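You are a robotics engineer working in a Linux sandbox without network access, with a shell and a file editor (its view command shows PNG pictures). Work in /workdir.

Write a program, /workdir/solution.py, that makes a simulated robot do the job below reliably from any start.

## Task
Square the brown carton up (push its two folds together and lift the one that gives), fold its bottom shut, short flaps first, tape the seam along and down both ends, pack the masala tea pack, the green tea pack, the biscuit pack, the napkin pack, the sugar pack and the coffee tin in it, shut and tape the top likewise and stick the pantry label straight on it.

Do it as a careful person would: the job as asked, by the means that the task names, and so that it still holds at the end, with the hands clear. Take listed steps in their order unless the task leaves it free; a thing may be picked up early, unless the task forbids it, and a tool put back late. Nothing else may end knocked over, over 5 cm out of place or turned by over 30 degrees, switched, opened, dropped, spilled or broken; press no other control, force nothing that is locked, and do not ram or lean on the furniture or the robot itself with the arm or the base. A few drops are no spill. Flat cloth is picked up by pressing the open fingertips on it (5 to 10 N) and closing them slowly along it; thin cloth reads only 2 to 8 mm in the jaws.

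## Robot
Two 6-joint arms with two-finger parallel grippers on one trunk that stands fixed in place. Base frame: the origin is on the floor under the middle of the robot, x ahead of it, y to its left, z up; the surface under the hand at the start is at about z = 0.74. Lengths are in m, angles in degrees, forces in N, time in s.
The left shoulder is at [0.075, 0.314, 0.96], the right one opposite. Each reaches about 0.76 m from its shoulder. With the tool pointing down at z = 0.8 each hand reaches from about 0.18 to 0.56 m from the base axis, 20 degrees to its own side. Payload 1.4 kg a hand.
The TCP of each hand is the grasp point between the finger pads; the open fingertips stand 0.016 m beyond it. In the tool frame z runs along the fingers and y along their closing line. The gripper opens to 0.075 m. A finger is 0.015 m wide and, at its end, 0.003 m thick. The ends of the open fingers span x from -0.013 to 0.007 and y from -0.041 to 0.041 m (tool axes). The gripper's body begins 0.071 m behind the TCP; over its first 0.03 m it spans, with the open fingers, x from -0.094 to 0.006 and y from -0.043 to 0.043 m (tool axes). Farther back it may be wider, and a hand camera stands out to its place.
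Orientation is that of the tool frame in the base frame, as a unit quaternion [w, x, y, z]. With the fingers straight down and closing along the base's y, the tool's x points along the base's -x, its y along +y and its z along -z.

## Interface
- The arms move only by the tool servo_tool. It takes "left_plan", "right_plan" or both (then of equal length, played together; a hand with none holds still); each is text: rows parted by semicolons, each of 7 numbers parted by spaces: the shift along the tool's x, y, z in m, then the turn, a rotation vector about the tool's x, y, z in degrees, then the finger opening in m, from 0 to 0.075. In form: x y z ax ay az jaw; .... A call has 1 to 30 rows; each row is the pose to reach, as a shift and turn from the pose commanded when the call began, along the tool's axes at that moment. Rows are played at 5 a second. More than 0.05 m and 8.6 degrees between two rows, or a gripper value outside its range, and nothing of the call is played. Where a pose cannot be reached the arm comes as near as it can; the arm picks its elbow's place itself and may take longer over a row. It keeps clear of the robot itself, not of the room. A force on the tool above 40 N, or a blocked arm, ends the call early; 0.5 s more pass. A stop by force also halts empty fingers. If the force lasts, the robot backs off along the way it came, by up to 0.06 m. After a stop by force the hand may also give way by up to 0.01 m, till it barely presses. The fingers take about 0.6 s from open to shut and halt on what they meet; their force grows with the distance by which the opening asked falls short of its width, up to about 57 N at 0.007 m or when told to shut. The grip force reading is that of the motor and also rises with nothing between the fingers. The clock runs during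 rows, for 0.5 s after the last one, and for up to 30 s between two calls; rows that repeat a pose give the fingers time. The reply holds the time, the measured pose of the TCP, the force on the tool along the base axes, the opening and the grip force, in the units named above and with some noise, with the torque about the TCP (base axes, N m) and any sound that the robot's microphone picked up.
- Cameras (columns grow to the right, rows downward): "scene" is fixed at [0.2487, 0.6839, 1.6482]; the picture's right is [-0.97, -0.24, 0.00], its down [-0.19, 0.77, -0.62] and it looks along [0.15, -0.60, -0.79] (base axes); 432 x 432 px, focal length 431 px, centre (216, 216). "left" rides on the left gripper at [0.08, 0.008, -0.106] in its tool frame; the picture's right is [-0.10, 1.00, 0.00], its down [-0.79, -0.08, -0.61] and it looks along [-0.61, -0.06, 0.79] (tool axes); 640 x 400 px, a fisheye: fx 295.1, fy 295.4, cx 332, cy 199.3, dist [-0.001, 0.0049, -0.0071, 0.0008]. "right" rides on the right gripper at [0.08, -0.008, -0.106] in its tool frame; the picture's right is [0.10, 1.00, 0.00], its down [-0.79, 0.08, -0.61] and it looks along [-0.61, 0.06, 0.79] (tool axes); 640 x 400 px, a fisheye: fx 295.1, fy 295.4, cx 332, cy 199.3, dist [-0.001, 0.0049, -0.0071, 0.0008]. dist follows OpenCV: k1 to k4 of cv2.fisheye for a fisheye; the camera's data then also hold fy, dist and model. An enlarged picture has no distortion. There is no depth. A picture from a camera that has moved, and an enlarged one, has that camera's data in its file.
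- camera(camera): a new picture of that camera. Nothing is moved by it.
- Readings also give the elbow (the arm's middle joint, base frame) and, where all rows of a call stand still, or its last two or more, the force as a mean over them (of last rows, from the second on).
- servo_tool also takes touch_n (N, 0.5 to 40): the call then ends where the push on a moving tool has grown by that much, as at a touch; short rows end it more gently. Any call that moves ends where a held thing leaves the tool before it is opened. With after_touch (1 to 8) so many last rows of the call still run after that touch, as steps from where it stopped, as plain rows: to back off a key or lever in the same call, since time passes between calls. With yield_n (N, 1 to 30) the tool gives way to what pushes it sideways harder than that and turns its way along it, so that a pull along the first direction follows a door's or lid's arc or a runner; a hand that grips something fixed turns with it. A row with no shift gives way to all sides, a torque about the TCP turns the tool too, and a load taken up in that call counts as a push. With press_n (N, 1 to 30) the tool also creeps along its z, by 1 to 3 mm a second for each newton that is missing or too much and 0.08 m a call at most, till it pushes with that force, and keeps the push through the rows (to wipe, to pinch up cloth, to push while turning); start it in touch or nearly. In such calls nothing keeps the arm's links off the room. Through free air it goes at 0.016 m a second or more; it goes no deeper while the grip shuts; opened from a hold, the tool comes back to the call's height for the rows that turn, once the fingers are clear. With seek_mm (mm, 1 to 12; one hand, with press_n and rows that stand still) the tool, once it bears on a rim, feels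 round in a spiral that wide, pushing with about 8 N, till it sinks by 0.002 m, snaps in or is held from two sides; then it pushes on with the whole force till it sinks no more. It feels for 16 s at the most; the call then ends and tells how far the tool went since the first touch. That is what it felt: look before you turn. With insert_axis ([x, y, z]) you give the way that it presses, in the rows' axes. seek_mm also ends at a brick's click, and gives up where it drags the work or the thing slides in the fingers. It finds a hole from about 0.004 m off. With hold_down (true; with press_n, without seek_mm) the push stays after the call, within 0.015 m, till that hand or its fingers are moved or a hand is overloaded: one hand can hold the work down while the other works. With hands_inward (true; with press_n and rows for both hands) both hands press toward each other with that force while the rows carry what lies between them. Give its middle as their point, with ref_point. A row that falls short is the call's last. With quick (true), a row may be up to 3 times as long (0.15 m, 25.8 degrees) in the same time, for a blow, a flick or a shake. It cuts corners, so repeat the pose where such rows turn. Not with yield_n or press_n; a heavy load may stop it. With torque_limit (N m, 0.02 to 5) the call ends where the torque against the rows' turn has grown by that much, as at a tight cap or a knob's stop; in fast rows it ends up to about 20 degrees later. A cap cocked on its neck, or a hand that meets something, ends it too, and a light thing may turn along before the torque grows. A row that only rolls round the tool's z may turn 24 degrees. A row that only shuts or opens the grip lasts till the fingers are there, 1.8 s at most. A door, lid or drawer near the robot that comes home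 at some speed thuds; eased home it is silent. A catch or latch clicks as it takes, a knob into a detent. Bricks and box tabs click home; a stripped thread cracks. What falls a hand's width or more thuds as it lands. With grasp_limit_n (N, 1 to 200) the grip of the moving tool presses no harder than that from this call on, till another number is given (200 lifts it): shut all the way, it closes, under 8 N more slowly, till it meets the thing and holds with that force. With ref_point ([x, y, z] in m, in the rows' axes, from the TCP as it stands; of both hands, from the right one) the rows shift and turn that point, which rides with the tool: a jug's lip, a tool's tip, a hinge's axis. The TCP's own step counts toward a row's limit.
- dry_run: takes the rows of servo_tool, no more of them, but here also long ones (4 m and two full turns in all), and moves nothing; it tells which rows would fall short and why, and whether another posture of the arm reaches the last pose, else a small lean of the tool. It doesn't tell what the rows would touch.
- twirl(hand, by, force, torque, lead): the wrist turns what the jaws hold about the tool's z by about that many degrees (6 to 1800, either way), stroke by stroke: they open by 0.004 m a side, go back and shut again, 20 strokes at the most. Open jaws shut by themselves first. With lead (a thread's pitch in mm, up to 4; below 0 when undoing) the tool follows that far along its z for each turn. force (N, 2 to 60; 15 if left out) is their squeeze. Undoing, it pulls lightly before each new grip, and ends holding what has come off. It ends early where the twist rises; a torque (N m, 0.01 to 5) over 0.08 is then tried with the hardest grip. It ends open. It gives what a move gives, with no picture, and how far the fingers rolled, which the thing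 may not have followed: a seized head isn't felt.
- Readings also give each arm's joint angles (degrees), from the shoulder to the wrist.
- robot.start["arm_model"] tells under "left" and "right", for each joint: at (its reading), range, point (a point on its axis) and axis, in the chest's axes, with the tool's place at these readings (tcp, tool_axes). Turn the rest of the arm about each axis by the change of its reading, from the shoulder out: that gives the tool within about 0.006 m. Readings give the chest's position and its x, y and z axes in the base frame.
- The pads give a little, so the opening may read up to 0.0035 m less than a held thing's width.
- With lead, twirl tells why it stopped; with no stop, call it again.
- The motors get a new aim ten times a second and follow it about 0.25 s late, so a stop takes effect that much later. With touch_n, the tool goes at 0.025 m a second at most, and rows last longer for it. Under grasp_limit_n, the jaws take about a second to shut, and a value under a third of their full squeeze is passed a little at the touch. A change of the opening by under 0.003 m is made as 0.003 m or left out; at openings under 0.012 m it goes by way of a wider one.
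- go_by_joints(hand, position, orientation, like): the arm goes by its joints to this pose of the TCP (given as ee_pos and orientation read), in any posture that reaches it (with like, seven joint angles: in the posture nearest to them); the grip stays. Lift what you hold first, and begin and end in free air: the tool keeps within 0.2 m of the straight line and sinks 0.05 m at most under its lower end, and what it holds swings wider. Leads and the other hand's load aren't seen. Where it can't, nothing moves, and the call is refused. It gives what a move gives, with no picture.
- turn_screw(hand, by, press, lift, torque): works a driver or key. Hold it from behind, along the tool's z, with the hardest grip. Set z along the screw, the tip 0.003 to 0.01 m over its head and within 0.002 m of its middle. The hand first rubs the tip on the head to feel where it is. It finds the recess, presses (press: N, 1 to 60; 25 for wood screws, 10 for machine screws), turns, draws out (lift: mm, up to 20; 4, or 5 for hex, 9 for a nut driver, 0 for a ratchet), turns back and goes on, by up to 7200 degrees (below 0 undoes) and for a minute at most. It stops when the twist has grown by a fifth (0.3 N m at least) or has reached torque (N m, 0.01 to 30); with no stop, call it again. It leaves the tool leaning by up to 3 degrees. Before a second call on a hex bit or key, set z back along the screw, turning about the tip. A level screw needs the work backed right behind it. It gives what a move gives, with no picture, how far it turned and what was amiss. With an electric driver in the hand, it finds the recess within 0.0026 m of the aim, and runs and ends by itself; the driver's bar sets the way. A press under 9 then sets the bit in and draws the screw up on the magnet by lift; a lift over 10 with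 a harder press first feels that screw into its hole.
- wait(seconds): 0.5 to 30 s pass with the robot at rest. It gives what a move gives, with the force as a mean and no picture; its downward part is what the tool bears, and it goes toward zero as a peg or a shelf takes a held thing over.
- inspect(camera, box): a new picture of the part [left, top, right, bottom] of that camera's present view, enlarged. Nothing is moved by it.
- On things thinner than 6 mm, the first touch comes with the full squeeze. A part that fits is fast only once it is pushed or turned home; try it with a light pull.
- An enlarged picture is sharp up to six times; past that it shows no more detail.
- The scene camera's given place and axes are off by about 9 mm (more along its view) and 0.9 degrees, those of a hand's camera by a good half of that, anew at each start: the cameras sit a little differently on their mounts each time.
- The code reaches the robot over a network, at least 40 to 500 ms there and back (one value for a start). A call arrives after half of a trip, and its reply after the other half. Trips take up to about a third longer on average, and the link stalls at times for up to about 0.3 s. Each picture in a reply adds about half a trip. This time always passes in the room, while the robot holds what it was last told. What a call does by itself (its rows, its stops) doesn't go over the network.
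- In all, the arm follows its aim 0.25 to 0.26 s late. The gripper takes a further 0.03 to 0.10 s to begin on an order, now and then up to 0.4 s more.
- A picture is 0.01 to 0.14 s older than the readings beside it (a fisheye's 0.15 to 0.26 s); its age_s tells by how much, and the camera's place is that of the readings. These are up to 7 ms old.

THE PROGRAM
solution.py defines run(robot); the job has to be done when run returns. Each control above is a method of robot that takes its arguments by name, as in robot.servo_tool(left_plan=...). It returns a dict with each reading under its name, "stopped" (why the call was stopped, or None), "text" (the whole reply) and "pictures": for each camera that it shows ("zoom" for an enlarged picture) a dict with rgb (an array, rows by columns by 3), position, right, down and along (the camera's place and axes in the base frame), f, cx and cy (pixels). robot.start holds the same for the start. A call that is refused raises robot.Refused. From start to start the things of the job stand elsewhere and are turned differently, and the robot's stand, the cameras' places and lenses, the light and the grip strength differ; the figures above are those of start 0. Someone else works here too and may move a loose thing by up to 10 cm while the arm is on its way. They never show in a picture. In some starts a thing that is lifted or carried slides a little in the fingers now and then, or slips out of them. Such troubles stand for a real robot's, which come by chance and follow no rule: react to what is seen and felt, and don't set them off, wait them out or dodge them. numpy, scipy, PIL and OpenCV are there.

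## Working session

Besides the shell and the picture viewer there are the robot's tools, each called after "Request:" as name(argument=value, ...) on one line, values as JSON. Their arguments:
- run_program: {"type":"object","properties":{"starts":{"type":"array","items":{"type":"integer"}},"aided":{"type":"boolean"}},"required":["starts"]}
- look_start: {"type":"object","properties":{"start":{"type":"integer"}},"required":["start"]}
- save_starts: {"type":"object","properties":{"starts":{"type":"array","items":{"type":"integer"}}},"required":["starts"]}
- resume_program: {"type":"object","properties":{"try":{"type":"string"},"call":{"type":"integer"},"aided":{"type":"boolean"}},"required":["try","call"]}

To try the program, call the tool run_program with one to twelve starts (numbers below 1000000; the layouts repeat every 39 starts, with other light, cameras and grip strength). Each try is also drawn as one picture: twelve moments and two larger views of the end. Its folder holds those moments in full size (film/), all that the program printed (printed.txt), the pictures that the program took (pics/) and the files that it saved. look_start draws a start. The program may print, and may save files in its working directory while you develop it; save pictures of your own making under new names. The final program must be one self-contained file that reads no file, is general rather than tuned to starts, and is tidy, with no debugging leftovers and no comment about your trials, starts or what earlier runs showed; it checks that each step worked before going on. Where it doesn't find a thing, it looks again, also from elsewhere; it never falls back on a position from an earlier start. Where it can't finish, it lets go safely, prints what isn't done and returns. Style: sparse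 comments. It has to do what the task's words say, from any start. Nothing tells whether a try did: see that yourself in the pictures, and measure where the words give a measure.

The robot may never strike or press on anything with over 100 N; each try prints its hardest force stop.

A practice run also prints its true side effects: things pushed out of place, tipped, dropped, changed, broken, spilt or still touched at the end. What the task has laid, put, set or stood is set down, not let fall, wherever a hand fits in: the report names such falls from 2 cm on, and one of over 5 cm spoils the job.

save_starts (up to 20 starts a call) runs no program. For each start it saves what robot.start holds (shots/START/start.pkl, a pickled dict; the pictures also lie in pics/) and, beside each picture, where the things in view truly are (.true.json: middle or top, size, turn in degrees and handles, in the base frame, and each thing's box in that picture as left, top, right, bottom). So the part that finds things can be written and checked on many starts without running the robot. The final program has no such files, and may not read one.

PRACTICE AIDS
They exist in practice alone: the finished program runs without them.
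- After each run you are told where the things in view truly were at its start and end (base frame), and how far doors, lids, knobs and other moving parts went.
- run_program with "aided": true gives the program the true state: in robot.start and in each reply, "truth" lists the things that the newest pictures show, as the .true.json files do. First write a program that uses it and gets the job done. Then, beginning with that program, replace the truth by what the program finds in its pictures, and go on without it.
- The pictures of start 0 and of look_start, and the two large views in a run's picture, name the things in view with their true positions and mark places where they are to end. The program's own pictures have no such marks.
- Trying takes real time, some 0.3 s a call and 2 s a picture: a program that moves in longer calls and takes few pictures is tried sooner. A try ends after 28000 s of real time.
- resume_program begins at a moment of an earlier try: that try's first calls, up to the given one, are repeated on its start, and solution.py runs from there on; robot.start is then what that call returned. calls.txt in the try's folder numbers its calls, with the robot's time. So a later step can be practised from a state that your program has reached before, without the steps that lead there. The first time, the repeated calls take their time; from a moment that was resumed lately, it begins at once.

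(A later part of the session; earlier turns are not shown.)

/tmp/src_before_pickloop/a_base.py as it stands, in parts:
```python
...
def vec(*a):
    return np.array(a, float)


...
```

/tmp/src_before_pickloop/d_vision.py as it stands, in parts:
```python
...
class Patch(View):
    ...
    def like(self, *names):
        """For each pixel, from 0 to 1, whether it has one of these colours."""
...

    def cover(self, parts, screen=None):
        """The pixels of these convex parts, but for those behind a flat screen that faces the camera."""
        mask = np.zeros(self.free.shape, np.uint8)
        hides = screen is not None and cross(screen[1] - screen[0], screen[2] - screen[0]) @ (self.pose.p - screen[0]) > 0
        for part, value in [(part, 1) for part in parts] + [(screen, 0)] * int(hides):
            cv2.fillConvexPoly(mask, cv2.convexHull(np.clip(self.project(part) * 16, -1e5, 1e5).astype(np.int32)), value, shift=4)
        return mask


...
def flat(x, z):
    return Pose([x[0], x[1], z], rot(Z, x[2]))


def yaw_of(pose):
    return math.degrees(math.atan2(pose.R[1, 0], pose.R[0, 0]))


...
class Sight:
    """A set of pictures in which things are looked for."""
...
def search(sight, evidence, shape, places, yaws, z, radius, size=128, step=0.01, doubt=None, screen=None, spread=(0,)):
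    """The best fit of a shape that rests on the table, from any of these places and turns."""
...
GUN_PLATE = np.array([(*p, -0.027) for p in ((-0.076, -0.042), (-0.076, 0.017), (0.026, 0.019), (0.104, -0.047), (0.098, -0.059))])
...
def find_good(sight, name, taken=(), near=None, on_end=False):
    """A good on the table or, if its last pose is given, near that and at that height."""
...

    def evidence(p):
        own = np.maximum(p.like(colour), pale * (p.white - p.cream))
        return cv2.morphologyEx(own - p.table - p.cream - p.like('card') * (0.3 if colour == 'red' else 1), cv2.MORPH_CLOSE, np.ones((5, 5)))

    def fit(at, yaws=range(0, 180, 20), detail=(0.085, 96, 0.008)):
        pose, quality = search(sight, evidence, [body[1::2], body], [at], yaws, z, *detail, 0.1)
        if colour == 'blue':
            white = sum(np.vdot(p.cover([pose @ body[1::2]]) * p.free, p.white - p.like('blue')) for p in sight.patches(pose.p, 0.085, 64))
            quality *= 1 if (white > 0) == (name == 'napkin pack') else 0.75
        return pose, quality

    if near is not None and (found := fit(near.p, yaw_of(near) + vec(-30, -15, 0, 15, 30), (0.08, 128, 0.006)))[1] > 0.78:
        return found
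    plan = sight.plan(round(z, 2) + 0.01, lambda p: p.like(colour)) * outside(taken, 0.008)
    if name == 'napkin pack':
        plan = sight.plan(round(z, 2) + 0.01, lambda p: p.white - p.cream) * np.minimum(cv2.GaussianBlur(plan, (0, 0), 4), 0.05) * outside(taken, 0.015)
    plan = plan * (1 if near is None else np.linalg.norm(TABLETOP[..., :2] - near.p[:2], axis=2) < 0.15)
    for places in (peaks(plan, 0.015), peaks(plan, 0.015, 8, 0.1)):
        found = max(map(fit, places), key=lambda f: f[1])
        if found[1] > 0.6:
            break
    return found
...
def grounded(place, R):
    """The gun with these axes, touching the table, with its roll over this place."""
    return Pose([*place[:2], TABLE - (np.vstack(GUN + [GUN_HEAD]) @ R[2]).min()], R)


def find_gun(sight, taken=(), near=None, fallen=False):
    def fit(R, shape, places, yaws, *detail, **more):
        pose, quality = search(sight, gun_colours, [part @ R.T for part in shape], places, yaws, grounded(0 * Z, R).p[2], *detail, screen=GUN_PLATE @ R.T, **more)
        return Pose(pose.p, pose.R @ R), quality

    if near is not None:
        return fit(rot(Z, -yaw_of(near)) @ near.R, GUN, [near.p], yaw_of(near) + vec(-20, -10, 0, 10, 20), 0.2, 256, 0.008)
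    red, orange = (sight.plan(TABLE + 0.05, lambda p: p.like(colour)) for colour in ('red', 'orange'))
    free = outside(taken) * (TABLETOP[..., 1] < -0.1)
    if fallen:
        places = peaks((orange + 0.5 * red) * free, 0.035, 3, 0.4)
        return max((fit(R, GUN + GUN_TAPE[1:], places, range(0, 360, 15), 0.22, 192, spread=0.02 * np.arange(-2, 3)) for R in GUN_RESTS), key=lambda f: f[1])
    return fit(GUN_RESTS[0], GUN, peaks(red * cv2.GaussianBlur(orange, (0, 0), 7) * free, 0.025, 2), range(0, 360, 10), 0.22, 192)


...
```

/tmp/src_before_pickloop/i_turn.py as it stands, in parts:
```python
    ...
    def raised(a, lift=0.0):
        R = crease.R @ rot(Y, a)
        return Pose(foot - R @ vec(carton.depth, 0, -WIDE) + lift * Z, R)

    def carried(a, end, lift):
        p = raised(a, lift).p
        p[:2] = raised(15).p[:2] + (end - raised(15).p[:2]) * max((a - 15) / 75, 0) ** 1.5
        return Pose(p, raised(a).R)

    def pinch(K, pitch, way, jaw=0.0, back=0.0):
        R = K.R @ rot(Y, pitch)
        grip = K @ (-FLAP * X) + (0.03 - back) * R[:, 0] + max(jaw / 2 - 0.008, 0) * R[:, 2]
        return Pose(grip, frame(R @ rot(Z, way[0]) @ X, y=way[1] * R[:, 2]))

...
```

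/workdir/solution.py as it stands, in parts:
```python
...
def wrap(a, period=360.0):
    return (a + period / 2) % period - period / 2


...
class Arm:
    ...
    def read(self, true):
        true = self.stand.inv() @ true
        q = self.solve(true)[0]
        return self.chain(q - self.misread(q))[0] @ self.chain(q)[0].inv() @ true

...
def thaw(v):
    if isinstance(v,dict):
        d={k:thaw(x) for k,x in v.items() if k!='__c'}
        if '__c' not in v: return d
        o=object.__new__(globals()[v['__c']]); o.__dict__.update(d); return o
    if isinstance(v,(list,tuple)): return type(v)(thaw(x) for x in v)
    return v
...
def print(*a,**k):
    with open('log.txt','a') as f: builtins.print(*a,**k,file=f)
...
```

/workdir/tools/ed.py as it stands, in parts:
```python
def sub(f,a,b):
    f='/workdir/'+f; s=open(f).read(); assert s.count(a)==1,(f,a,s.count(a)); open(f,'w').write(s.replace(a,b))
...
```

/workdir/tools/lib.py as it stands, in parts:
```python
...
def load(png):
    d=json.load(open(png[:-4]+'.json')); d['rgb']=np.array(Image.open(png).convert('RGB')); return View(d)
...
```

```bash
cd /workdir; python3 - <<'E'
exec(open('/workdir/tools/ed.py').read())
sub('src/d_vision.py', """        own = np.maximum(p.like(colour), pale * (p.white - p.cream))
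        return cv2.morphologyEx(own - p.table - p.cream""", """        own, table = np.maximum(p.like(colour), pale * (p.white - p.cream)), p.table
        if name == 'napkin pack' and len(sight.views) == 1:  # the hand's shadow may lie across its white top
            own = np.maximum(own, p.lighter() - p.cream)
            table = np.maximum(table * (1 - p.lighter()), 0.5 * p.like('grey') * (1 - own))
        return cv2.morphologyEx(own - table - p.cream""")
sub('src/d_vision.py', """    def cover(self, parts, screen=None):""", """    def lighter(self):
        \"\"\"For each pixel, from 0 to 1, whether it is colourless and lighter than what lies round it.\"\"\"
        total, count = (cv2.GaussianBlur(np.float32(self.free * v), (0, 0), len(self.free) / 12) for v in (self.light, 1))
        return np.clip((self.light - total / (count + 1e-3) - 0.1) / 0.1, 0, 1) * (np.linalg.norm(self.tint, axis=2) < 0.3)

    def cover(self, parts, screen=None):""")
E
cat > /tmp/t.py <<'E'
exec(open('/workdir/tools/lib.py').read())
D=[d for d in pickle.load(open('/tmp/nap.pkl','rb')) if d[6]>.45 and abs(d[5])<50]
class G: pass
for run,c,v,grey,T,err,q in D:
    v,T=thaw(v),thaw(T); g=G(); g.grey=grey; s=Sight(g,[v])
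    pose,qq=find_good(s,'napkin pack',[],flat((T.p[0]+.004,T.p[1]-.004,yaw_of(T)-4),T.p[2]))
    o=(wrap(yaw_of(pose)-yaw_of(T),180),1000*np.linalg.norm(pose.p-T.p),qq)
    if abs(o[0])>4 or qq<.78 or o[1]>8: print(run,c,err,round(q,2),'%5.1f %2.0f %.2f'%o,flush=True)
E
python3 /tmp/t.py; python3 mkfinal.py; python3 tools/lint.py; awk 'length>160 {print FILENAME": "FNR": "$0}' solution.py; wc solution.py
```

```text
110_start121 166 0.2 0.49  29.3 40 0.49
110_start141 739 -0.5 0.83   4.5  1 0.84
110_start141 741 0.1 0.81   4.5  1 0.84
111_start121 165 -0.4 0.46  30.3 39 0.63
119_start225 182 0.2 0.54   0.7  6 0.56
119_start225 211 1.2 0.61 -83.5 27 0.65
119_start233 172 2.3 0.64   2.3  1 0.66
119_start238 185 0.0 0.6   0.2  5 0.63
120_start225 182 0.9 0.55  -0.6  1 0.55
120_start225 238 0.6 0.56 -80.4 24 0.66
120_start238 145 -3.9 0.67  -2.3 16 0.83
123_start429 667 11.2 0.72   3.3  9 0.83
123_start432 140 19.3 0.82   1.6  9 0.90
123_start432 145 33.5 0.82  33.7 19 0.83
123_start432 771 23.3 0.81   0.8 10 0.80
unused run
undefined set()
long [(923, 162), (1862, 161)]
solution.py: 923:         pose, quality = search(sight, gun_colours, [part @ R.T for part in shape], places, yaws, grounded(0 * Z, R).p[2], *detail, screen=GUN_PLATE @ R.T, **more)
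solution.py: 1862:         return [pinch(crease, 30, way, 0.06, 0.05), pinch(crease, 30, way, 0.06), pinch(raised(15), 15, way)] + swing + [pinch(carried(90, end, -0.004), 0, way)]
  2859  18807 142659 solution.py
```

```bash
cd /workdir; python3 - <<'E'
exec(open('/workdir/tools/ed.py').read())
sub('src/d_vision.py', """    def evidence(p):
        own, table""", """    def evidence(p, shaded):
        own, table""")
sub('src/d_vision.py', """        if name == 'napkin pack' and len(sight.views) == 1:  # the hand's shadow may lie across its white top
""", """        if shaded:  # the hand's shadow may lie across a white top
""")
sub('src/d_vision.py', """detail=(0.085, 96, 0.008)):
        pose, quality = search(sight, evidence, [body""", """detail=(0.085, 96, 0.008), shaded=False):
        pose, quality = search(sight, lambda p: evidence(p, shaded), [body""")
sub('src/d_vision.py', """    if near is not None and (found := fit(near.p, yaw_of(near) + vec(-30, -15, 0, 15, 30), (0.08, 128, 0.006)))[1] > 0.78:
        return found
""", """    if near is not None:
        found = fit(near.p, yaw_of(near) + vec(-30, -15, 0, 15, 30), (0.08, 128, 0.006), name == 'napkin pack' and len(sight.views) == 1)
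        if found[1] > 0.78:
            return found
""")
sub('src/d_vision.py', """        pose, quality = search(sight, gun_colours, [part @ R.T for part in shape], places, yaws, grounded(0 * Z, R).p[2], *detail, screen=GUN_PLATE @ R.T, **more)
""", """        parts, z = [part @ R.T for part in shape], grounded(0 * Z, R).p[2]
        pose, quality = search(sight, gun_colours, parts, places, yaws, z, *detail, screen=GUN_PLATE @ R.T, **more)
""")
sub('src/j_flaps.py', """        return [pinch(crease, 30, way, 0.06, 0.05), pinch(crease, 30, way, 0.06), pinch(raised(15), 15, way)] + swing + [pinch(carried(90, end, -0.004), 0, way)]
""", """        lift = [pinch(crease, 30, way, 0.06, 0.05), pinch(crease, 30, way, 0.06), pinch(raised(15), 15, way)]
        return lift + swing + [pinch(carried(90, end, -0.004), 0, way)]
""") if 'pinch(raised(15)' in open('src/j_flaps.py').read() else print('elsewhere')
E
grep -n "pinch(raised(15)" -B8 -A3 src/*.py | head -40; python3 /tmp/t.py
```

```text
elsewhere
src/i_turn.py-116-
src/i_turn.py-117-    def pinch(K, pitch, way, jaw=0.0, back=0.0):
src/i_turn.py-118-        R = K.R @ rot(Y, pitch)
src/i_turn.py-119-        grip = K @ (-FLAP * X) + (0.03 - back) * R[:, 0] + max(jaw / 2 - 0.008, 0) * R[:, 2]
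src/i_turn.py-120-        return Pose(grip, frame(R @ rot(Z, way[0]) @ X, y=way[1] * R[:, 2]))
src/i_turn.py-121-
src/i_turn.py-122-    def path(way, end):
src/i_turn.py-123-        swing = [pinch(carried(a, end, 0.012), max(30 - a, 0) / 2, way) for a in (25, 40, 55, 70, 82, 90)]
src/i_turn.py:124:        return [pinch(crease, 30, way, 0.06, 0.05), pinch(crease, 30, way, 0.06), pinch(raised(15), 15, way)] + swing + [pinch(carried(90, end, -0.004), 0, way)]
src/i_turn.py-125-
src/i_turn.py-126-    options = []
src/i_turn.py-127-    for hand, swerve, flip, short in itertools.product(HANDS, (-40, -30, -20, 20, 30, 40), (1, -1), (0, 0.02, 0.04)):
110_start121 166 0.2 0.49   0.2  0 0.49
110_start141 739 -0.5 0.83   4.5  1 0.84
110_start141 741 0.1 0.81   4.5  1 0.84
111_start121 165 -0.4 0.46  -0.4  0 0.46
119_start225 182 0.2 0.54   0.2  0 0.54
119_start225 211 1.2 0.61  87.8 22 0.66
119_start233 172 2.3 0.64   2.3  0 0.64
119_start238 185 0.0 0.6   0.0  0 0.60
120_start225 182 0.9 0.55   0.9  0 0.55
120_start225 238 0.6 0.56 -78.6 28 0.60
120_start231 713 -0.0 0.68   0.0  0 0.68
120_start238 145 -3.9 0.67  -3.9  0 0.67
123_start429 667 11.2 0.72   3.3  9 0.83
123_start432 140 19.3 0.82   1.6  9 0.90
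123_start432 145 33.5 0.82  33.7 19 0.83
123_start432 771 23.3 0.81   0.8 10 0.80
```

```bash
cd /workdir; python3 - <<'E'
exec(open('/workdir/tools/ed.py').read())
sub('src/i_turn.py', """        return [pinch(crease, 30, way, 0.06, 0.05), pinch(crease, 30, way, 0.06), pinch(raised(15), 15, way)] + swing + [pinch(carried(90, end, -0.004), 0, way)]
""", """        lift = [pinch(crease, 30, way, 0.06, 0.05), pinch(crease, 30, way, 0.06), pinch(raised(15), 15, way)]
        return lift + swing + [pinch(carried(90, end, -0.004), 0, way)]
""")
E
python3 mkfinal.py; python3 tools/lint.py; cp solution.py final_v3.py; cat src/z_run.py
```

```text
unused run
undefined set()
long []


STEPS = (('make room', make_room),
         ('square the carton up', square_up),
         ('stand it on end', lambda rig, scene: set_on_end(rig, scene, scene.bench)),
         ('fold the short bottom flaps', fold_bottom_short),
         ('fold the long bottom flaps', fold_long),
         ('tape the bottom from one end', tape_end),
         ('turn the carton round', half_turn),
         ('tape the bottom from the other end', tape_end),
         ('lay the carton on its side', lay_down),
         ('stand it on its bottom', lambda rig, scene: set_on_end(rig, scene, scene.stowage)),
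         ('pack the goods', pack),
         ('fold the short top flaps', fold_top_short),
         ('fold the long top flaps', fold_long),
         ('tape the top from one end', tape_end),
         ('turn the carton round again', half_turn),
         ('tape the top from the other end', tape_end),
         ('put the tape gun back', return_gun),
         ('stick the label on', stick_label),
         ('take the hands away', rest))


def get_clear(rig, scene):
    """Sets down whatever a hand holds and takes both hands away."""
    for hand in HANDS:
        rig.rebase(hand)
        if rig.load[hand] is not None or rig.width(hand) > rig.jaw[hand] + 0.001:
            rig.weight[hand] = None
            rig.touch(hand, -Z, 0.3)
            let_go(rig, hand, min(OPEN, rig.width(hand) + 0.02))
            rig.move(**{hand: rig.pose(hand).shifted(0.08 * Z)}, speed=0.06)
    for hand in cramped_first(rig, scene, HANDS) if scene else ():
        try:
            rest(rig, scene, hand)
        except Failed:
            rig.move(**{hand: rig.pose(hand).shifted(0.08 * Z)}, speed=0.06)


def attempt(rig, scene, name, step):
    """Does a step. After a mishap the hands get clear, the carton is looked at and the step is begun anew."""
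    for _ in range(2):
        try:
            return step(rig, scene)
        except (Failed, rig.robot.Refused) as mishap:
            print(f'Trying again to {name}: {mishap}.')
            get_clear(rig, scene)
            if scene.carton is not None:
                see_carton(rig, scene)
    return step(rig, scene)


def run(robot):
    rig, scene, todo = Rig(robot), None, list(STEPS)
    try:
        scene = take_stock(rig)
        while todo:
            attempt(rig, scene, *todo[0])
            todo.pop(0)
    except Exception as mishap:
        print(f'Stopped: {mishap}. Not done: {", ".join(name for name, _ in todo)}.')
        with contextlib.suppress(robot.Refused):
            get_clear(rig, scene)
    else:
        print('The carton is packed, taped and labelled.')
```

Request:
run_program(starts=[435,436,437,438,439,440,441,442])

```text
start 435: the program ran to its end; ended at 2470 s after 1059 calls; force stops 0; side effects: none; picture: runs/124_start435/film.png
truly, at the start (base frame, m): brown carton middle [0.435, 0.0, 0.742], turned -90.0 degrees; masala tea pack middle [0.312, 0.215, 0.76], turned -169.0 degrees; brown carton inside top [0.39, 0.0, 0.828], turned -90.0 degrees; green tea pack middle [0.532, 0.419, 0.76], turned 170.0 degrees; biscuit pack middle [0.438, 0.223, 0.755], turned 65.0 degrees; napkin pack middle [0.435, 0.353, 0.753], turned 75.0 degrees; sugar pack middle [0.662, 0.322, 0.757], turned 121.0 degrees; coffee tin middle [0.56, 0.298, 0.76], turned 160.0 degrees; pantry label middle [0.681, -0.267, 0.815], turned -101.0 degrees; brown carton front bottom flap middle [0.341, 0.0, 0.742], turned to 0.0 degrees (shut 90.0, open 0.0); brown carton left bottom flap middle [0.345, 0.04, 0.749], turned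 to 0.0 degrees (shut 90.0, open 0.0); brown carton back bottom flap middle [0.341, -0.17, 0.752], turned to 0.0 degrees (shut 90.0, open 0.0); brown carton left wall middle [0.435, 0.04, 0.749], turned to 2.0 degrees (shut 90.0, open 0.0); brown carton back wall middle [0.435, -0.17, 0.752], turned to 178.0 degrees (shut 90.0, open 0.0); fuse carrier middle [0.343, 0.8, 0.765], turned 180.0 degrees; parts board middle [0.343, 0.8, 0.757], turned -90.0 degrees
truly, at the end (base frame, m): brown carton middle [0.452, -0.036, 0.792], turned -88.0 degrees; pantry label middle [0.41, -0.046, 0.845], turned 2.0 degrees; red tape gun middle [0.443, -0.382, 0.769], turned 29.0 degrees; brown carton right wall middle [0.369, -0.166, 0.792], turned to 89.2 degrees (shut 90.0, open 0.0); brown carton right top flap middle [0.367, -0.123, 0.839], turned to 89.9 degrees (shut 90.0, open 0.0); brown carton left wall middle [0.362, 0.087, 0.792], turned to 89.2 degrees (shut 90.0, open 0.0); brown carton right bottom flap middle [0.367, -0.123, 0.745], turned to 89.7 degrees (shut 90.0, open 0.0); brown carton left top flap middle [0.364, 0.044, 0.839], turned to 89.9 degrees (shut 90.0, open 0.0)
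truly, parts that move: brown carton front bottom flap turns from 90 (shut) to 0 (open) degrees: 0 at the start, -3.6 to 90.3 on the way, 90 at the end; brown carton left bottom flap turns from 90 (shut) to 0 (open) degrees: 0 at the start, 0 to 150.3 on the way, 89.7 at the end; brown carton back bottom flap turns from 90 (shut) to 0 (open) degrees: 0 at the start, -14.4 to 90.3 on the way, 90 at the end; brown carton left wall turns from 90 (shut) to 0 (open) degrees: 2 at the start, 2 to 135 on the way, 89.2 at the end; brown carton back wall turns from 90 (shut) to 0 (open) degrees: 178 at the start, 45 to 178 on the way, 90.8 at the end; brown carton front top flap turns from 90 (shut) to 0 (open) degrees: 0 at the start, -0.6 to 90.3 on the way, 90.2 at the end; brown carton left top flap turns from 90 (shut) to 0 (open) degrees: 0 at the start, -0.1 to 119.2 on the way, 89.9 at the end; brown carton back top flap turns from 90 (shut) to 0 (open) degrees: 0 at the start, -10.3 to 90.3 on the way, 89.8 at the end
The carton is packed, taped and labelled.

start 436: the program ran to its end; ended at 2176 s after 1005 calls; force stops 0; side effects: none; picture: runs/124_start436/film.png
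truly, at the start (base frame, m): brown carton middle [0.378, -0.097, 0.742], turned -73.0 degrees; masala tea pack middle [0.404, 0.111, 0.76], turned 122.0 degrees; brown carton inside top [0.335, -0.11, 0.828], turned -73.0 degrees; green tea pack middle [0.396, 0.308, 0.76], turned 169.0 degrees; biscuit pack middle [0.583, 0.265, 0.755], turned 131.0 degrees; napkin pack middle [0.372, 0.204, 0.753], turned 176.0 degrees; sugar pack middle [0.578, 0.092, 0.757], turned 97.0 degrees; coffee tin middle [0.5, 0.155, 0.76], turned 43.0 degrees; pantry label middle [0.776, -0.249, 0.815], turned -121.0 degrees; brown carton left bottom flap middle [0.28, -0.084, 0.749], turned to 0.0 degrees (shut 90.0, open 0.0); brown carton front bottom flap middle [0.288, -0.124, 0.742], turned to 0.0 degrees (shut 90.0, open 0.0); brown carton left wall middle [0.366, -0.058, 0.749], turned to 2.0 degrees (shut 90.0, open 0.0); brown carton left top flap middle [0.453, -0.032, 0.749], turned to 0.0 degrees (shut 90.0, open 0.0); brown carton back bottom flap middle [0.337, -0.286, 0.752], turned to 0.0 degrees (shut 90.0, open 0.0); brown carton front top flap middle [0.468, -0.069, 0.742], turned to 0.0 degrees (shut 90.0, open 0.0); brown carton back wall middle [0.427, -0.259, 0.752], turned to 178.0 degrees (shut 90.0, open 0.0)
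truly, at the end (base frame, m): brown carton middle [0.453, -0.022, 0.792], turned -86.0 degrees; pantry label middle [0.406, -0.036, 0.845], turned 4.0 degrees; red tape gun middle [0.526, -0.455, 0.769], turned 16.0 degrees; brown carton right wall middle [0.375, -0.155, 0.792], turned to 88.8 degrees (shut 90.0, open 0.0); brown carton right top flap middle [0.371, -0.112, 0.839], turned to 89.9 degrees (shut 90.0, open 0.0); brown carton left wall middle [0.358, 0.098, 0.792], turned to 88.8 degrees (shut 90.0, open 0.0); cover plate middle [0.503, 0.745, 0.753], turned -90.0 degrees; brown carton right bottom flap middle [0.371, -0.112, 0.745], turned to 89.7 degrees (shut 90.0, open 0.0); brown carton left top flap middle [0.362, 0.055, 0.839], turned to 89.9 degrees (shut 90.0, open 0.0)
truly, parts that move: brown carton left bottom flap turns from 90 (shut) to 0 (open) degrees: 0 at the start, 0 to 150.2 on the way, 89.7 at the end; brown carton front bottom flap turns from 90 (shut) to 0 (open) degrees: 0 at the start, 0 to 90.3 on the way, 90 at the end; brown carton left wall turns from 90 (shut) to 0 (open) degrees: 2 at the start, 2 to 135 on the way, 88.8 at the end; brown carton left top flap turns from 90 (shut) to 0 (open) degrees: 0 at the start, 0 to 120.1 on the way, 89.9 at the end; brown carton back bottom flap turns from 90 (shut) to 0 (open) degrees: 0 at the start, -13.8 to 90.3 on the way, 90 at the end; brown carton front top flap turns from 90 (shut) to 0 (open) degrees: 0 at the start, 0 to 90.3 on the way, 90.2 at the end; brown carton back wall turns from 90 (shut) to 0 (open) degrees: 178 at the start, 45 to 178 on the way, 91.2 at the end; brown carton back top flap turns from 90 (shut) to 0 (open) degrees: 0 at the start, -10.7 to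 90.3 on the way, 89.9 at the end
The carton is packed, taped and labelled.

start 437: the program ran to its end; ended at 2381 s after 1058 calls; force stops 0; side effects: none; picture: runs/124_start437/film.png
truly, at the start (base frame, m): brown carton middle [0.418, -0.108, 0.742], turned -82.0 degrees; masala tea pack middle [0.334, 0.351, 0.76], turned 179.0 degrees; brown carton inside top [0.374, -0.114, 0.828], turned -82.0 degrees; green tea pack middle [0.563, 0.257, 0.76], turned -108.0 degrees; biscuit pack middle [0.436, 0.093, 0.755], turned 24.0 degrees; napkin pack middle [0.435, 0.201, 0.753], turned -33.0 degrees; sugar pack middle [0.658, 0.12, 0.757], turned 50.0 degrees; coffee tin middle [0.292, 0.161, 0.76], turned 18.0 degrees; pantry label middle [0.758, -0.265, 0.815], turned -76.0 degrees; brown carton left bottom flap middle [0.324, -0.081, 0.749], turned to 0.0 degrees (shut 90.0, open 0.0); brown carton front bottom flap middle [0.325, -0.121, 0.742], turned to 0.0 degrees (shut 90.0, open 0.0); brown carton left wall middle [0.413, -0.068, 0.749], turned to 2.0 degrees (shut 90.0, open 0.0); brown carton back bottom flap middle [0.349, -0.29, 0.752], turned to 0.0 degrees (shut 90.0, open 0.0); brown carton back wall middle [0.442, -0.276, 0.752], turned to 178.0 degrees (shut 90.0, open 0.0); brown carton left top flap middle [0.502, -0.056, 0.749], turned to 0.0 degrees (shut 90.0, open 0.0); brown carton front top flap middle [0.511, -0.095, 0.742], turned to 0.0 degrees (shut 90.0, open 0.0)
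truly, at the end (base frame, m): brown carton middle [0.453, -0.028, 0.792], turned -87.0 degrees; pantry label middle [0.407, -0.039, 0.845], turned 3.0 degrees; brown carton right wall middle [0.372, -0.16, 0.792], turned to 89.0 degrees (shut 90.0, open 0.0); red tape gun middle [0.577, -0.46, 0.769], turned -1.0 degrees; brown carton right top flap middle [0.37, -0.117, 0.839], turned to 89.9 degrees (shut 90.0, open 0.0); brown carton left wall middle [0.36, 0.093, 0.792], turned to 89.0 degrees (shut 90.0, open 0.0); brown carton right bottom flap middle [0.37, -0.117, 0.745], turned to 89.7 degrees (shut 90.0, open 0.0); brown carton left top flap middle [0.363, 0.05, 0.839], turned to 89.9 degrees (shut 90.0, open 0.0)
truly, parts that move: brown carton left bottom flap turns from 90 (shut) to 0 (open) degrees: 0 at the start, 0 to 149.2 on the way, 89.7 at the end; brown carton front bottom flap turns from 90 (shut) to 0 (open) degrees: 0 at the start, 0 to 90.3 on the way, 90 at the end; brown carton left wall turns from 90 (shut) to 0 (open) degrees: 2 at the start, 2 to 135 on the way, 89 at the end; brown carton back bottom flap turns from 90 (shut) to 0 (open) degrees: 0 at the start, -12.7 to 90.3 on the way, 90 at the end; brown carton back wall turns from 90 (shut) to 0 (open) degrees: 178 at the start, 45 to 178 on the way, 91 at the end; brown carton left top flap turns from 90 (shut) to 0 (open) degrees: 0 at the start, 0 to 126.2 on the way, 89.9 at the end; brown carton front top flap turns from 90 (shut) to 0 (open) degrees: 0 at the start, 0 to 90.3 on the way, 90.2 at the end; brown carton back top flap turns from 90 (shut) to 0 (open) degrees: 0 at the start, -7.9 to 90.3 on the way, 90 at the end
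The carton is packed, taped and labelled.

start 438: the program ran to its end; ended at 2228 s after 1002 calls; force stops 0; side effects: none; picture: runs/124_start438/film.png
truly, at the start (base frame, m): brown carton middle [0.267, -0.063, 0.742], turned -86.0 degrees; masala tea pack middle [0.397, 0.137, 0.76], turned -7.0 degrees; brown carton inside top [0.223, -0.067, 0.828], turned -86.0 degrees; green tea pack middle [0.26, 0.286, 0.76], turned 85.0 degrees; biscuit pack middle [0.516, 0.257, 0.755], turned -78.0 degrees; napkin pack middle [0.491, 0.026, 0.753], turned 175.0 degrees; sugar pack middle [0.391, 0.209, 0.757], turned -176.0 degrees; coffee tin middle [0.527, -0.095, 0.76], turned -60.0 degrees; pantry label middle [0.534, -0.308, 0.815], turned -85.0 degrees; brown carton left wall middle [0.264, -0.023, 0.749], turned to 2.0 degrees (shut 90.0, open 0.0); brown carton front bottom flap middle [0.174, -0.071, 0.742], turned to 0.0 degrees (shut 90.0, open 0.0); brown carton back wall middle [0.28, -0.233, 0.752], turned to 178.0 degrees (shut 90.0, open 0.0); brown carton left bottom flap middle [0.174, -0.03, 0.749], turned to 0.0 degrees (shut 90.0, open 0.0); brown carton front top flap middle [0.361, -0.056, 0.742], turned to 0.0 degrees (shut 90.0, open 0.0); brown carton left top flap middle [0.354, -0.017, 0.749], turned to 0.0 degrees (shut 90.0, open 0.0); brown carton back bottom flap middle [0.187, -0.24, 0.752], turned to 0.0 degrees (shut 90.0, open 0.0)
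truly, at the end (base frame, m): brown carton middle [0.462, -0.016, 0.792], turned -85.0 degrees; pantry label middle [0.417, -0.028, 0.845], turned 5.0 degrees; red tape gun middle [0.442, -0.542, 0.769], turned 26.0 degrees; label feeder middle [0.56, -0.306, 0.777], turned -85.0 degrees; brown carton right wall middle [0.386, -0.15, 0.792], turned to 90.1 degrees (shut 90.0, open 0.0); brown carton right top flap middle [0.383, -0.107, 0.839], turned to 89.9 degrees (shut 90.0, open 0.0); brown carton left wall middle [0.365, 0.103, 0.792], turned to 90.1 degrees (shut 90.0, open 0.0); brown carton right bottom flap middle [0.383, -0.107, 0.745], turned to 89.7 degrees (shut 90.0, open 0.0); brown carton left top flap middle [0.368, 0.06, 0.839], turned to 89.9 degrees (shut 90.0, open 0.0)
truly, parts that move: brown carton left wall turns from 90 (shut) to 0 (open) degrees: 2 at the start, 2 to 135 on the way, 90.1 at the end; brown carton front bottom flap turns from 90 (shut) to 0 (open) degrees: 0 at the start, -2.5 to 90.3 on the way, 90 at the end; brown carton back wall turns from 90 (shut) to 0 (open) degrees: 178 at the start, 45 to 178 on the way, 89.9 at the end; brown carton left bottom flap turns from 90 (shut) to 0 (open) degrees: 0 at the start, 0 to 149.8 on the way, 89.7 at the end; brown carton front top flap turns from 90 (shut) to 0 (open) degrees: 0 at the start, -0.4 to 90.3 on the way, 90.2 at the end; brown carton left top flap turns from 90 (shut) to 0 (open) degrees: 0 at the start, 0 to 121 on the way, 89.9 at the end; brown carton back bottom flap turns from 90 (shut) to 0 (open) degrees: 0 at the start, -12.9 to 90.4 on the way, 90 at the end; brown carton back top flap turns from 90 (shut) to 0 (open) degrees: 0 at the start, -8.7 to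 90.3 on the way, 90 at the end
The carton is packed, taped and labelled.

start 439: the program ran to its end; ended at 2425 s after 1100 calls; force stops 0; side effects: none; picture: runs/124_start439/film.png
truly, at the start (base frame, m): brown carton middle [0.431, 0.026, 0.742], turned -84.0 degrees; masala tea pack middle [0.333, 0.241, 0.76], turned -155.0 degrees; brown carton inside top [0.387, 0.021, 0.828], turned -84.0 degrees; green tea pack middle [0.387, 0.368, 0.76], turned 157.0 degrees; biscuit pack middle [0.561, 0.259, 0.755], turned -157.0 degrees; napkin pack middle [0.624, 0.136, 0.753], turned 24.0 degrees; sugar pack middle [0.541, 0.391, 0.757], turned 139.0 degrees; coffee tin middle [0.429, 0.255, 0.76], turned -93.0 degrees; pantry label middle [0.713, -0.186, 0.815], turned -98.0 degrees; brown carton front bottom flap middle [0.338, 0.016, 0.742], turned to 0.0 degrees (shut 90.0, open 0.0); brown carton left bottom flap middle [0.338, 0.057, 0.749], turned to 0.0 degrees (shut 90.0, open 0.0); brown carton back bottom flap middle [0.355, -0.153, 0.752], turned to 0.0 degrees (shut 90.0, open 0.0); brown carton right bottom flap middle [0.363, -0.192, 0.745], turned to -0.0 degrees (shut 90.0, open 0.0); brown carton left wall middle [0.427, 0.066, 0.749], turned to 2.0 degrees (shut 90.0, open 0.0); brown carton back wall middle [0.448, -0.143, 0.752], turned to 178.0 degrees (shut 90.0, open 0.0); brown carton right wall middle [0.452, -0.183, 0.745], turned to 2.0 degrees (shut 90.0, open 0.0)
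truly, at the end (base frame, m): brown carton middle [0.477, -0.031, 0.792], turned -87.0 degrees; pantry label middle [0.434, -0.045, 0.845], turned 4.0 degrees; red tape gun middle [0.559, -0.447, 0.769], turned 10.0 degrees; brown carton right wall middle [0.396, -0.163, 0.792], turned to 89.5 degrees (shut 90.0, open 0.0); brown carton right top flap middle [0.394, -0.12, 0.839], turned to 89.9 degrees (shut 90.0, open 0.0); fuse carrier middle [0.343, 0.8, 0.765], turned 180.0 degrees; parts board middle [0.343, 0.8, 0.757], turned -90.0 degrees; brown carton left wall middle [0.384, 0.091, 0.792], turned to 89.5 degrees (shut 90.0, open 0.0); brown carton right bottom flap middle [0.394, -0.12, 0.745], turned to 89.7 degrees (shut 90.0, open 0.0); brown carton left top flap middle [0.386, 0.047, 0.839], turned to 89.9 degrees (shut 90.0, open 0.0)
truly, parts that move: brown carton front bottom flap turns from 90 (shut) to 0 (open) degrees: 0 at the start, -0.8 to 90.3 on the way, 90 at the end; brown carton left bottom flap turns from 90 (shut) to 0 (open) degrees: 0 at the start, 0 to 148.8 on the way, 89.7 at the end; brown carton back bottom flap turns from 90 (shut) to 0 (open) degrees: 0 at the start, -13.5 to 90.3 on the way, 90 at the end; brown carton right bottom flap turns from 90 (shut) to 0 (open) degrees: -0 at the start, -0 to 146.6 on the way, 89.7 at the end; brown carton left wall turns from 90 (shut) to 0 (open) degrees: 2 at the start, 2 to 104.2 on the way, 89.5 at the end; brown carton back wall turns from 90 (shut) to 0 (open) degrees: 178 at the start, 45 to 178 on the way, 90.5 at the end; brown carton right wall turns from 90 (shut) to 0 (open) degrees: 2 at the start, 2 to 135 on the way, 89.5 at the end; brown carton left top flap turns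 from 90 (shut) to 0 (open) degrees: 0 at the start, 0 to 124.3 on the way, 89.9 at the end
The carton is packed, taped and labelled.

start 440: the program ran to its end; ended at 2582 s after 1052 calls; force stops 0; side effects: none; picture: runs/124_start440/film.png
truly, at the start (base frame, m): brown carton middle [0.435, -0.064, 0.742], turned -98.0 degrees; masala tea pack middle [0.378, 0.163, 0.76], turned -174.0 degrees; brown carton inside top [0.391, -0.058, 0.828], turned -98.0 degrees; green tea pack middle [0.338, 0.254, 0.76], turned 90.0 degrees; biscuit pack middle [0.541, 0.188, 0.755], turned -149.0 degrees; napkin pack middle [0.436, 0.326, 0.753], turned -118.0 degrees; sugar pack middle [0.593, 0.292, 0.757], turned 30.0 degrees; coffee tin middle [0.648, 0.158, 0.76], turned 36.0 degrees; pantry label middle [0.701, -0.228, 0.815], turned -87.0 degrees; brown carton front bottom flap middle [0.342, -0.051, 0.742], turned to 0.0 degrees (shut 90.0, open 0.0); brown carton left bottom flap middle [0.352, -0.012, 0.749], turned to 0.0 degrees (shut 90.0, open 0.0); brown carton left wall middle [0.441, -0.024, 0.749], turned to 2.0 degrees (shut 90.0, open 0.0); brown carton back bottom flap middle [0.32, -0.22, 0.752], turned to 0.0 degrees (shut 90.0, open 0.0); brown carton back wall middle [0.413, -0.232, 0.752], turned to 178.0 degrees (shut 90.0, open 0.0); brown carton left top flap middle [0.53, -0.036, 0.749], turned to 0.0 degrees (shut 90.0, open 0.0); brown carton front top flap middle [0.528, -0.076, 0.742], turned to 0.0 degrees (shut 90.0, open 0.0)
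truly, at the end (base frame, m): brown carton middle [0.459, -0.026, 0.792], turned -87.0 degrees; pantry label middle [0.421, -0.036, 0.845], turned 3.0 degrees; red tape gun middle [0.494, -0.463, 0.769], turned -6.0 degrees; brown carton right wall middle [0.378, -0.156, 0.792], turned to 89.9 degrees (shut 90.0, open 0.0); brown carton right top flap middle [0.376, -0.113, 0.839], turned to 89.9 degrees (shut 90.0, open 0.0); brown carton left wall middle [0.366, 0.097, 0.792], turned to 89.9 degrees (shut 90.0, open 0.0); brown carton right bottom flap middle [0.376, -0.113, 0.745], turned to 89.7 degrees (shut 90.0, open 0.0); brown carton left top flap middle [0.368, 0.054, 0.839], turned to 89.9 degrees (shut 90.0, open 0.0)
truly, parts that move: brown carton front bottom flap turns from 90 (shut) to 0 (open) degrees: 0 at the start, -1.9 to 90.3 on the way, 90 at the end; brown carton left bottom flap turns from 90 (shut) to 0 (open) degrees: 0 at the start, 0 to 150.5 on the way, 89.7 at the end; brown carton left wall turns from 90 (shut) to 0 (open) degrees: 2 at the start, 2 to 135 on the way, 89.9 at the end; brown carton back bottom flap turns from 90 (shut) to 0 (open) degrees: 0 at the start, -14.7 to 90.3 on the way, 90 at the end; brown carton back wall turns from 90 (shut) to 0 (open) degrees: 178 at the start, 45 to 178 on the way, 90.1 at the end; brown carton left top flap turns from 90 (shut) to 0 (open) degrees: 0 at the start, 0 to 123.4 on the way, 89.9 at the end; brown carton front top flap turns from 90 (shut) to 0 (open) degrees: 0 at the start, -0.7 to 90.3 on the way, 90.1 at the end; brown carton back top flap turns from 90 (shut) to 0 (open) degrees: 0 at the start, -9.2 to 90.3 on the way, 90 at the end
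The carton is packed, taped and labelled.

start 441: the program ran to its end; ended at 2407 s after 1038 calls; force stops 0; side effects: none; picture: runs/124_start441/film.png
truly, at the start (base frame, m): brown carton middle [0.442, -0.033, 0.742], turned -90.0 degrees; masala tea pack middle [0.581, 0.172, 0.76], turned -20.0 degrees; brown carton inside top [0.397, -0.034, 0.828], turned -90.0 degrees; green tea pack middle [0.514, 0.313, 0.76], turned -167.0 degrees; biscuit pack middle [0.449, 0.175, 0.755], turned 110.0 degrees; napkin pack middle [0.376, 0.38, 0.753], turned -74.0 degrees; sugar pack middle [0.645, 0.05, 0.757], turned -71.0 degrees; coffee tin middle [0.522, 0.407, 0.76], turned 108.0 degrees; pantry label middle [0.647, -0.272, 0.815], turned -83.0 degrees; brown carton front bottom flap middle [0.348, -0.034, 0.742], turned to 0.0 degrees (shut 90.0, open 0.0); brown carton left bottom flap middle [0.351, 0.006, 0.749], turned to 0.0 degrees (shut 90.0, open 0.0); brown carton back bottom flap middle [0.349, -0.204, 0.752], turned to 0.0 degrees (shut 90.0, open 0.0); brown carton right bottom flap middle [0.353, -0.244, 0.745], turned to -0.0 degrees (shut 90.0, open 0.0); brown carton left wall middle [0.441, 0.007, 0.749], turned to 2.0 degrees (shut 90.0, open 0.0); brown carton back wall middle [0.443, -0.203, 0.752], turned to 178.0 degrees (shut 90.0, open 0.0); brown carton right wall middle [0.443, -0.244, 0.745], turned to 2.0 degrees (shut 90.0, open 0.0)
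truly, at the end (base frame, m): brown carton middle [0.484, -0.023, 0.792], turned -85.0 degrees; pantry label middle [0.441, -0.036, 0.845], turned 6.0 degrees; red tape gun middle [0.439, -0.441, 0.769], turned 7.0 degrees; brown carton right wall middle [0.409, -0.156, 0.792], turned to 90.7 degrees (shut 90.0, open 0.0); brown carton right top flap middle [0.406, -0.113, 0.839], turned to 89.9 degrees (shut 90.0, open 0.0); fuse carrier middle [0.343, 0.8, 0.765], turned 180.0 degrees; parts board middle [0.343, 0.8, 0.757], turned -90.0 degrees; brown carton left wall middle [0.386, 0.097, 0.792], turned to 90.7 degrees (shut 90.0, open 0.0); brown carton right bottom flap middle [0.406, -0.113, 0.745], turned to 89.7 degrees (shut 90.0, open 0.0); brown carton left top flap middle [0.389, 0.053, 0.839], turned to 89.9 degrees (shut 90.0, open 0.0)
truly, parts that move: brown carton front bottom flap turns from 90 (shut) to 0 (open) degrees: 0 at the start, -1.8 to 90.3 on the way, 90 at the end; brown carton left bottom flap turns from 90 (shut) to 0 (open) degrees: 0 at the start, 0 to 150.9 on the way, 89.7 at the end; brown carton back bottom flap turns from 90 (shut) to 0 (open) degrees: 0 at the start, -13.4 to 90.3 on the way, 90 at the end; brown carton right bottom flap turns from 90 (shut) to 0 (open) degrees: -0 at the start, -0 to 148.2 on the way, 89.7 at the end; brown carton left wall turns from 90 (shut) to 0 (open) degrees: 2 at the start, 2 to 104.9 on the way, 90.7 at the end; brown carton back wall turns from 90 (shut) to 0 (open) degrees: 178 at the start, 45 to 178 on the way, 89.3 at the end; brown carton right wall turns from 90 (shut) to 0 (open) degrees: 2 at the start, 2 to 135 on the way, 90.7 at the end; brown carton right top flap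 turns from 90 (shut) to 0 (open) degrees: -0 at the start, -0 to 140.8 on the way, 89.9 at the end
The carton is packed, taped and labelled.

start 442: the program ran to its end; ended at 2374 s after 1078 calls; force stops 1, the hardest at 40 N; side effects: none; picture: runs/124_start442/film.png
truly, at the start (base frame, m): brown carton middle [0.455, -0.083, 0.742], turned -84.0 degrees; masala tea pack middle [0.703, 0.291, 0.76], turned -98.0 degrees; brown carton inside top [0.411, -0.088, 0.828], turned -84.0 degrees; green tea pack middle [0.383, 0.272, 0.76], turned 132.0 degrees; biscuit pack middle [0.489, 0.191, 0.755], turned -109.0 degrees; napkin pack middle [0.495, 0.34, 0.753], turned -121.0 degrees; sugar pack middle [0.613, 0.148, 0.757], turned 62.0 degrees; coffee tin middle [0.669, 0.035, 0.76], turned 151.0 degrees; pantry label middle [0.773, -0.291, 0.815], turned -87.0 degrees; brown carton left bottom flap middle [0.361, -0.053, 0.749], turned to 0.0 degrees (shut 90.0, open 0.0); brown carton front bottom flap middle [0.362, -0.093, 0.742], turned to 0.0 degrees (shut 90.0, open 0.0); brown carton left wall middle [0.45, -0.043, 0.749], turned to 2.0 degrees (shut 90.0, open 0.0); brown carton back bottom flap middle [0.381, -0.262, 0.752], turned to 0.0 degrees (shut 90.0, open 0.0); brown carton back wall middle [0.474, -0.251, 0.752], turned to 178.0 degrees (shut 90.0, open 0.0); brown carton right bottom flap middle [0.389, -0.301, 0.745], turned to -0.0 degrees (shut 90.0, open 0.0); brown carton left top flap middle [0.54, -0.033, 0.749], turned to 0.0 degrees (shut 90.0, open 0.0)
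truly, at the end (base frame, m): brown carton middle [0.501, -0.019, 0.792], turned -85.0 degrees; pantry label middle [0.458, -0.029, 0.845], turned 4.0 degrees; red tape gun middle [0.51, -0.48, 0.769], turned 28.0 degrees; brown carton right wall middle [0.426, -0.153, 0.792], turned to 90.0 degrees (shut 90.0, open 0.0); parts board middle [0.393, 0.75, 0.757], turned -90.0 degrees; brown carton right top flap middle [0.422, -0.11, 0.839], turned to 90.0 degrees (shut 90.0, open 0.0); brown carton left wall middle [0.403, 0.1, 0.792], turned to 90.0 degrees (shut 90.0, open 0.0); brown carton left top flap middle [0.407, 0.057, 0.839], turned to 90.0 degrees (shut 90.0, open 0.0)
truly, parts that move: brown carton left bottom flap turns from 90 (shut) to 0 (open) degrees: 0 at the start, 0 to 150 on the way, 89.7 at the end; brown carton front bottom flap turns from 90 (shut) to 0 (open) degrees: 0 at the start, 0 to 90.3 on the way, 90 at the end; brown carton left wall turns from 90 (shut) to 0 (open) degrees: 2 at the start, 2 to 135 on the way, 90 at the end; brown carton back bottom flap turns from 90 (shut) to 0 (open) degrees: 0 at the start, -12.2 to 90.3 on the way, 90 at the end; brown carton back wall turns from 90 (shut) to 0 (open) degrees: 178 at the start, 45 to 178 on the way, 90 at the end; brown carton right bottom flap turns from 90 (shut) to 0 (open) degrees: -0 at the start, -0 to 146.3 on the way, 89.7 at the end; brown carton left top flap turns from 90 (shut) to 0 (open) degrees: 0 at the start, 0 to 125.5 on the way, 90 at the end; brown carton back top flap turns from 90 (shut) to 0 (open) degrees: 0 at the start, -8.5 to 90.3 on the way, 89.9 at the end
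The carton is packed, taped and labelled.
```

```bash
cd /workdir; cmp solution.py final_v3.py && echo same; ls runs/124_start442 runs/124_start442/film; for s in 435 436 437 438 439 440 441 442; do echo $s: $(cat runs/124_start$s/printed.txt); done; head -5 runs/124_start442/calls.txt; grep -vc "servo_tool\|camera\|wait" runs/124_start442/calls.txt; grep -i "stop\|force" runs/124_start442/calls.txt | head
```

```text
same
runs/124_start442:
calls.txt
film
film.png
pics
printed.txt
solution.py

runs/124_start442/film:
00_0s.png
01_61s.png
02_114s.png
03_195s.png
04_305s.png
05_493s.png
06_830s.png
07_1028s.png
08_1271s.png
09_1568s.png
10_1971s.png
11_2374s.png
435: The carton is packed, taped and labelled.
436: The carton is packed, taped and labelled.
437: The carton is packed, taped and labelled.
438: The carton is packed, taped and labelled.
439: The carton is packed, taped and labelled.
440: The carton is packed, taped and labelled.
441: The carton is packed, taped and labelled.
442: The carton is packed, taped and labelled.
1 2.6 s servo_tool
2 5.9 s servo_tool
3 9.9 s servo_tool
4 10.1 s camera
5 12.2 s servo_tool
0
```

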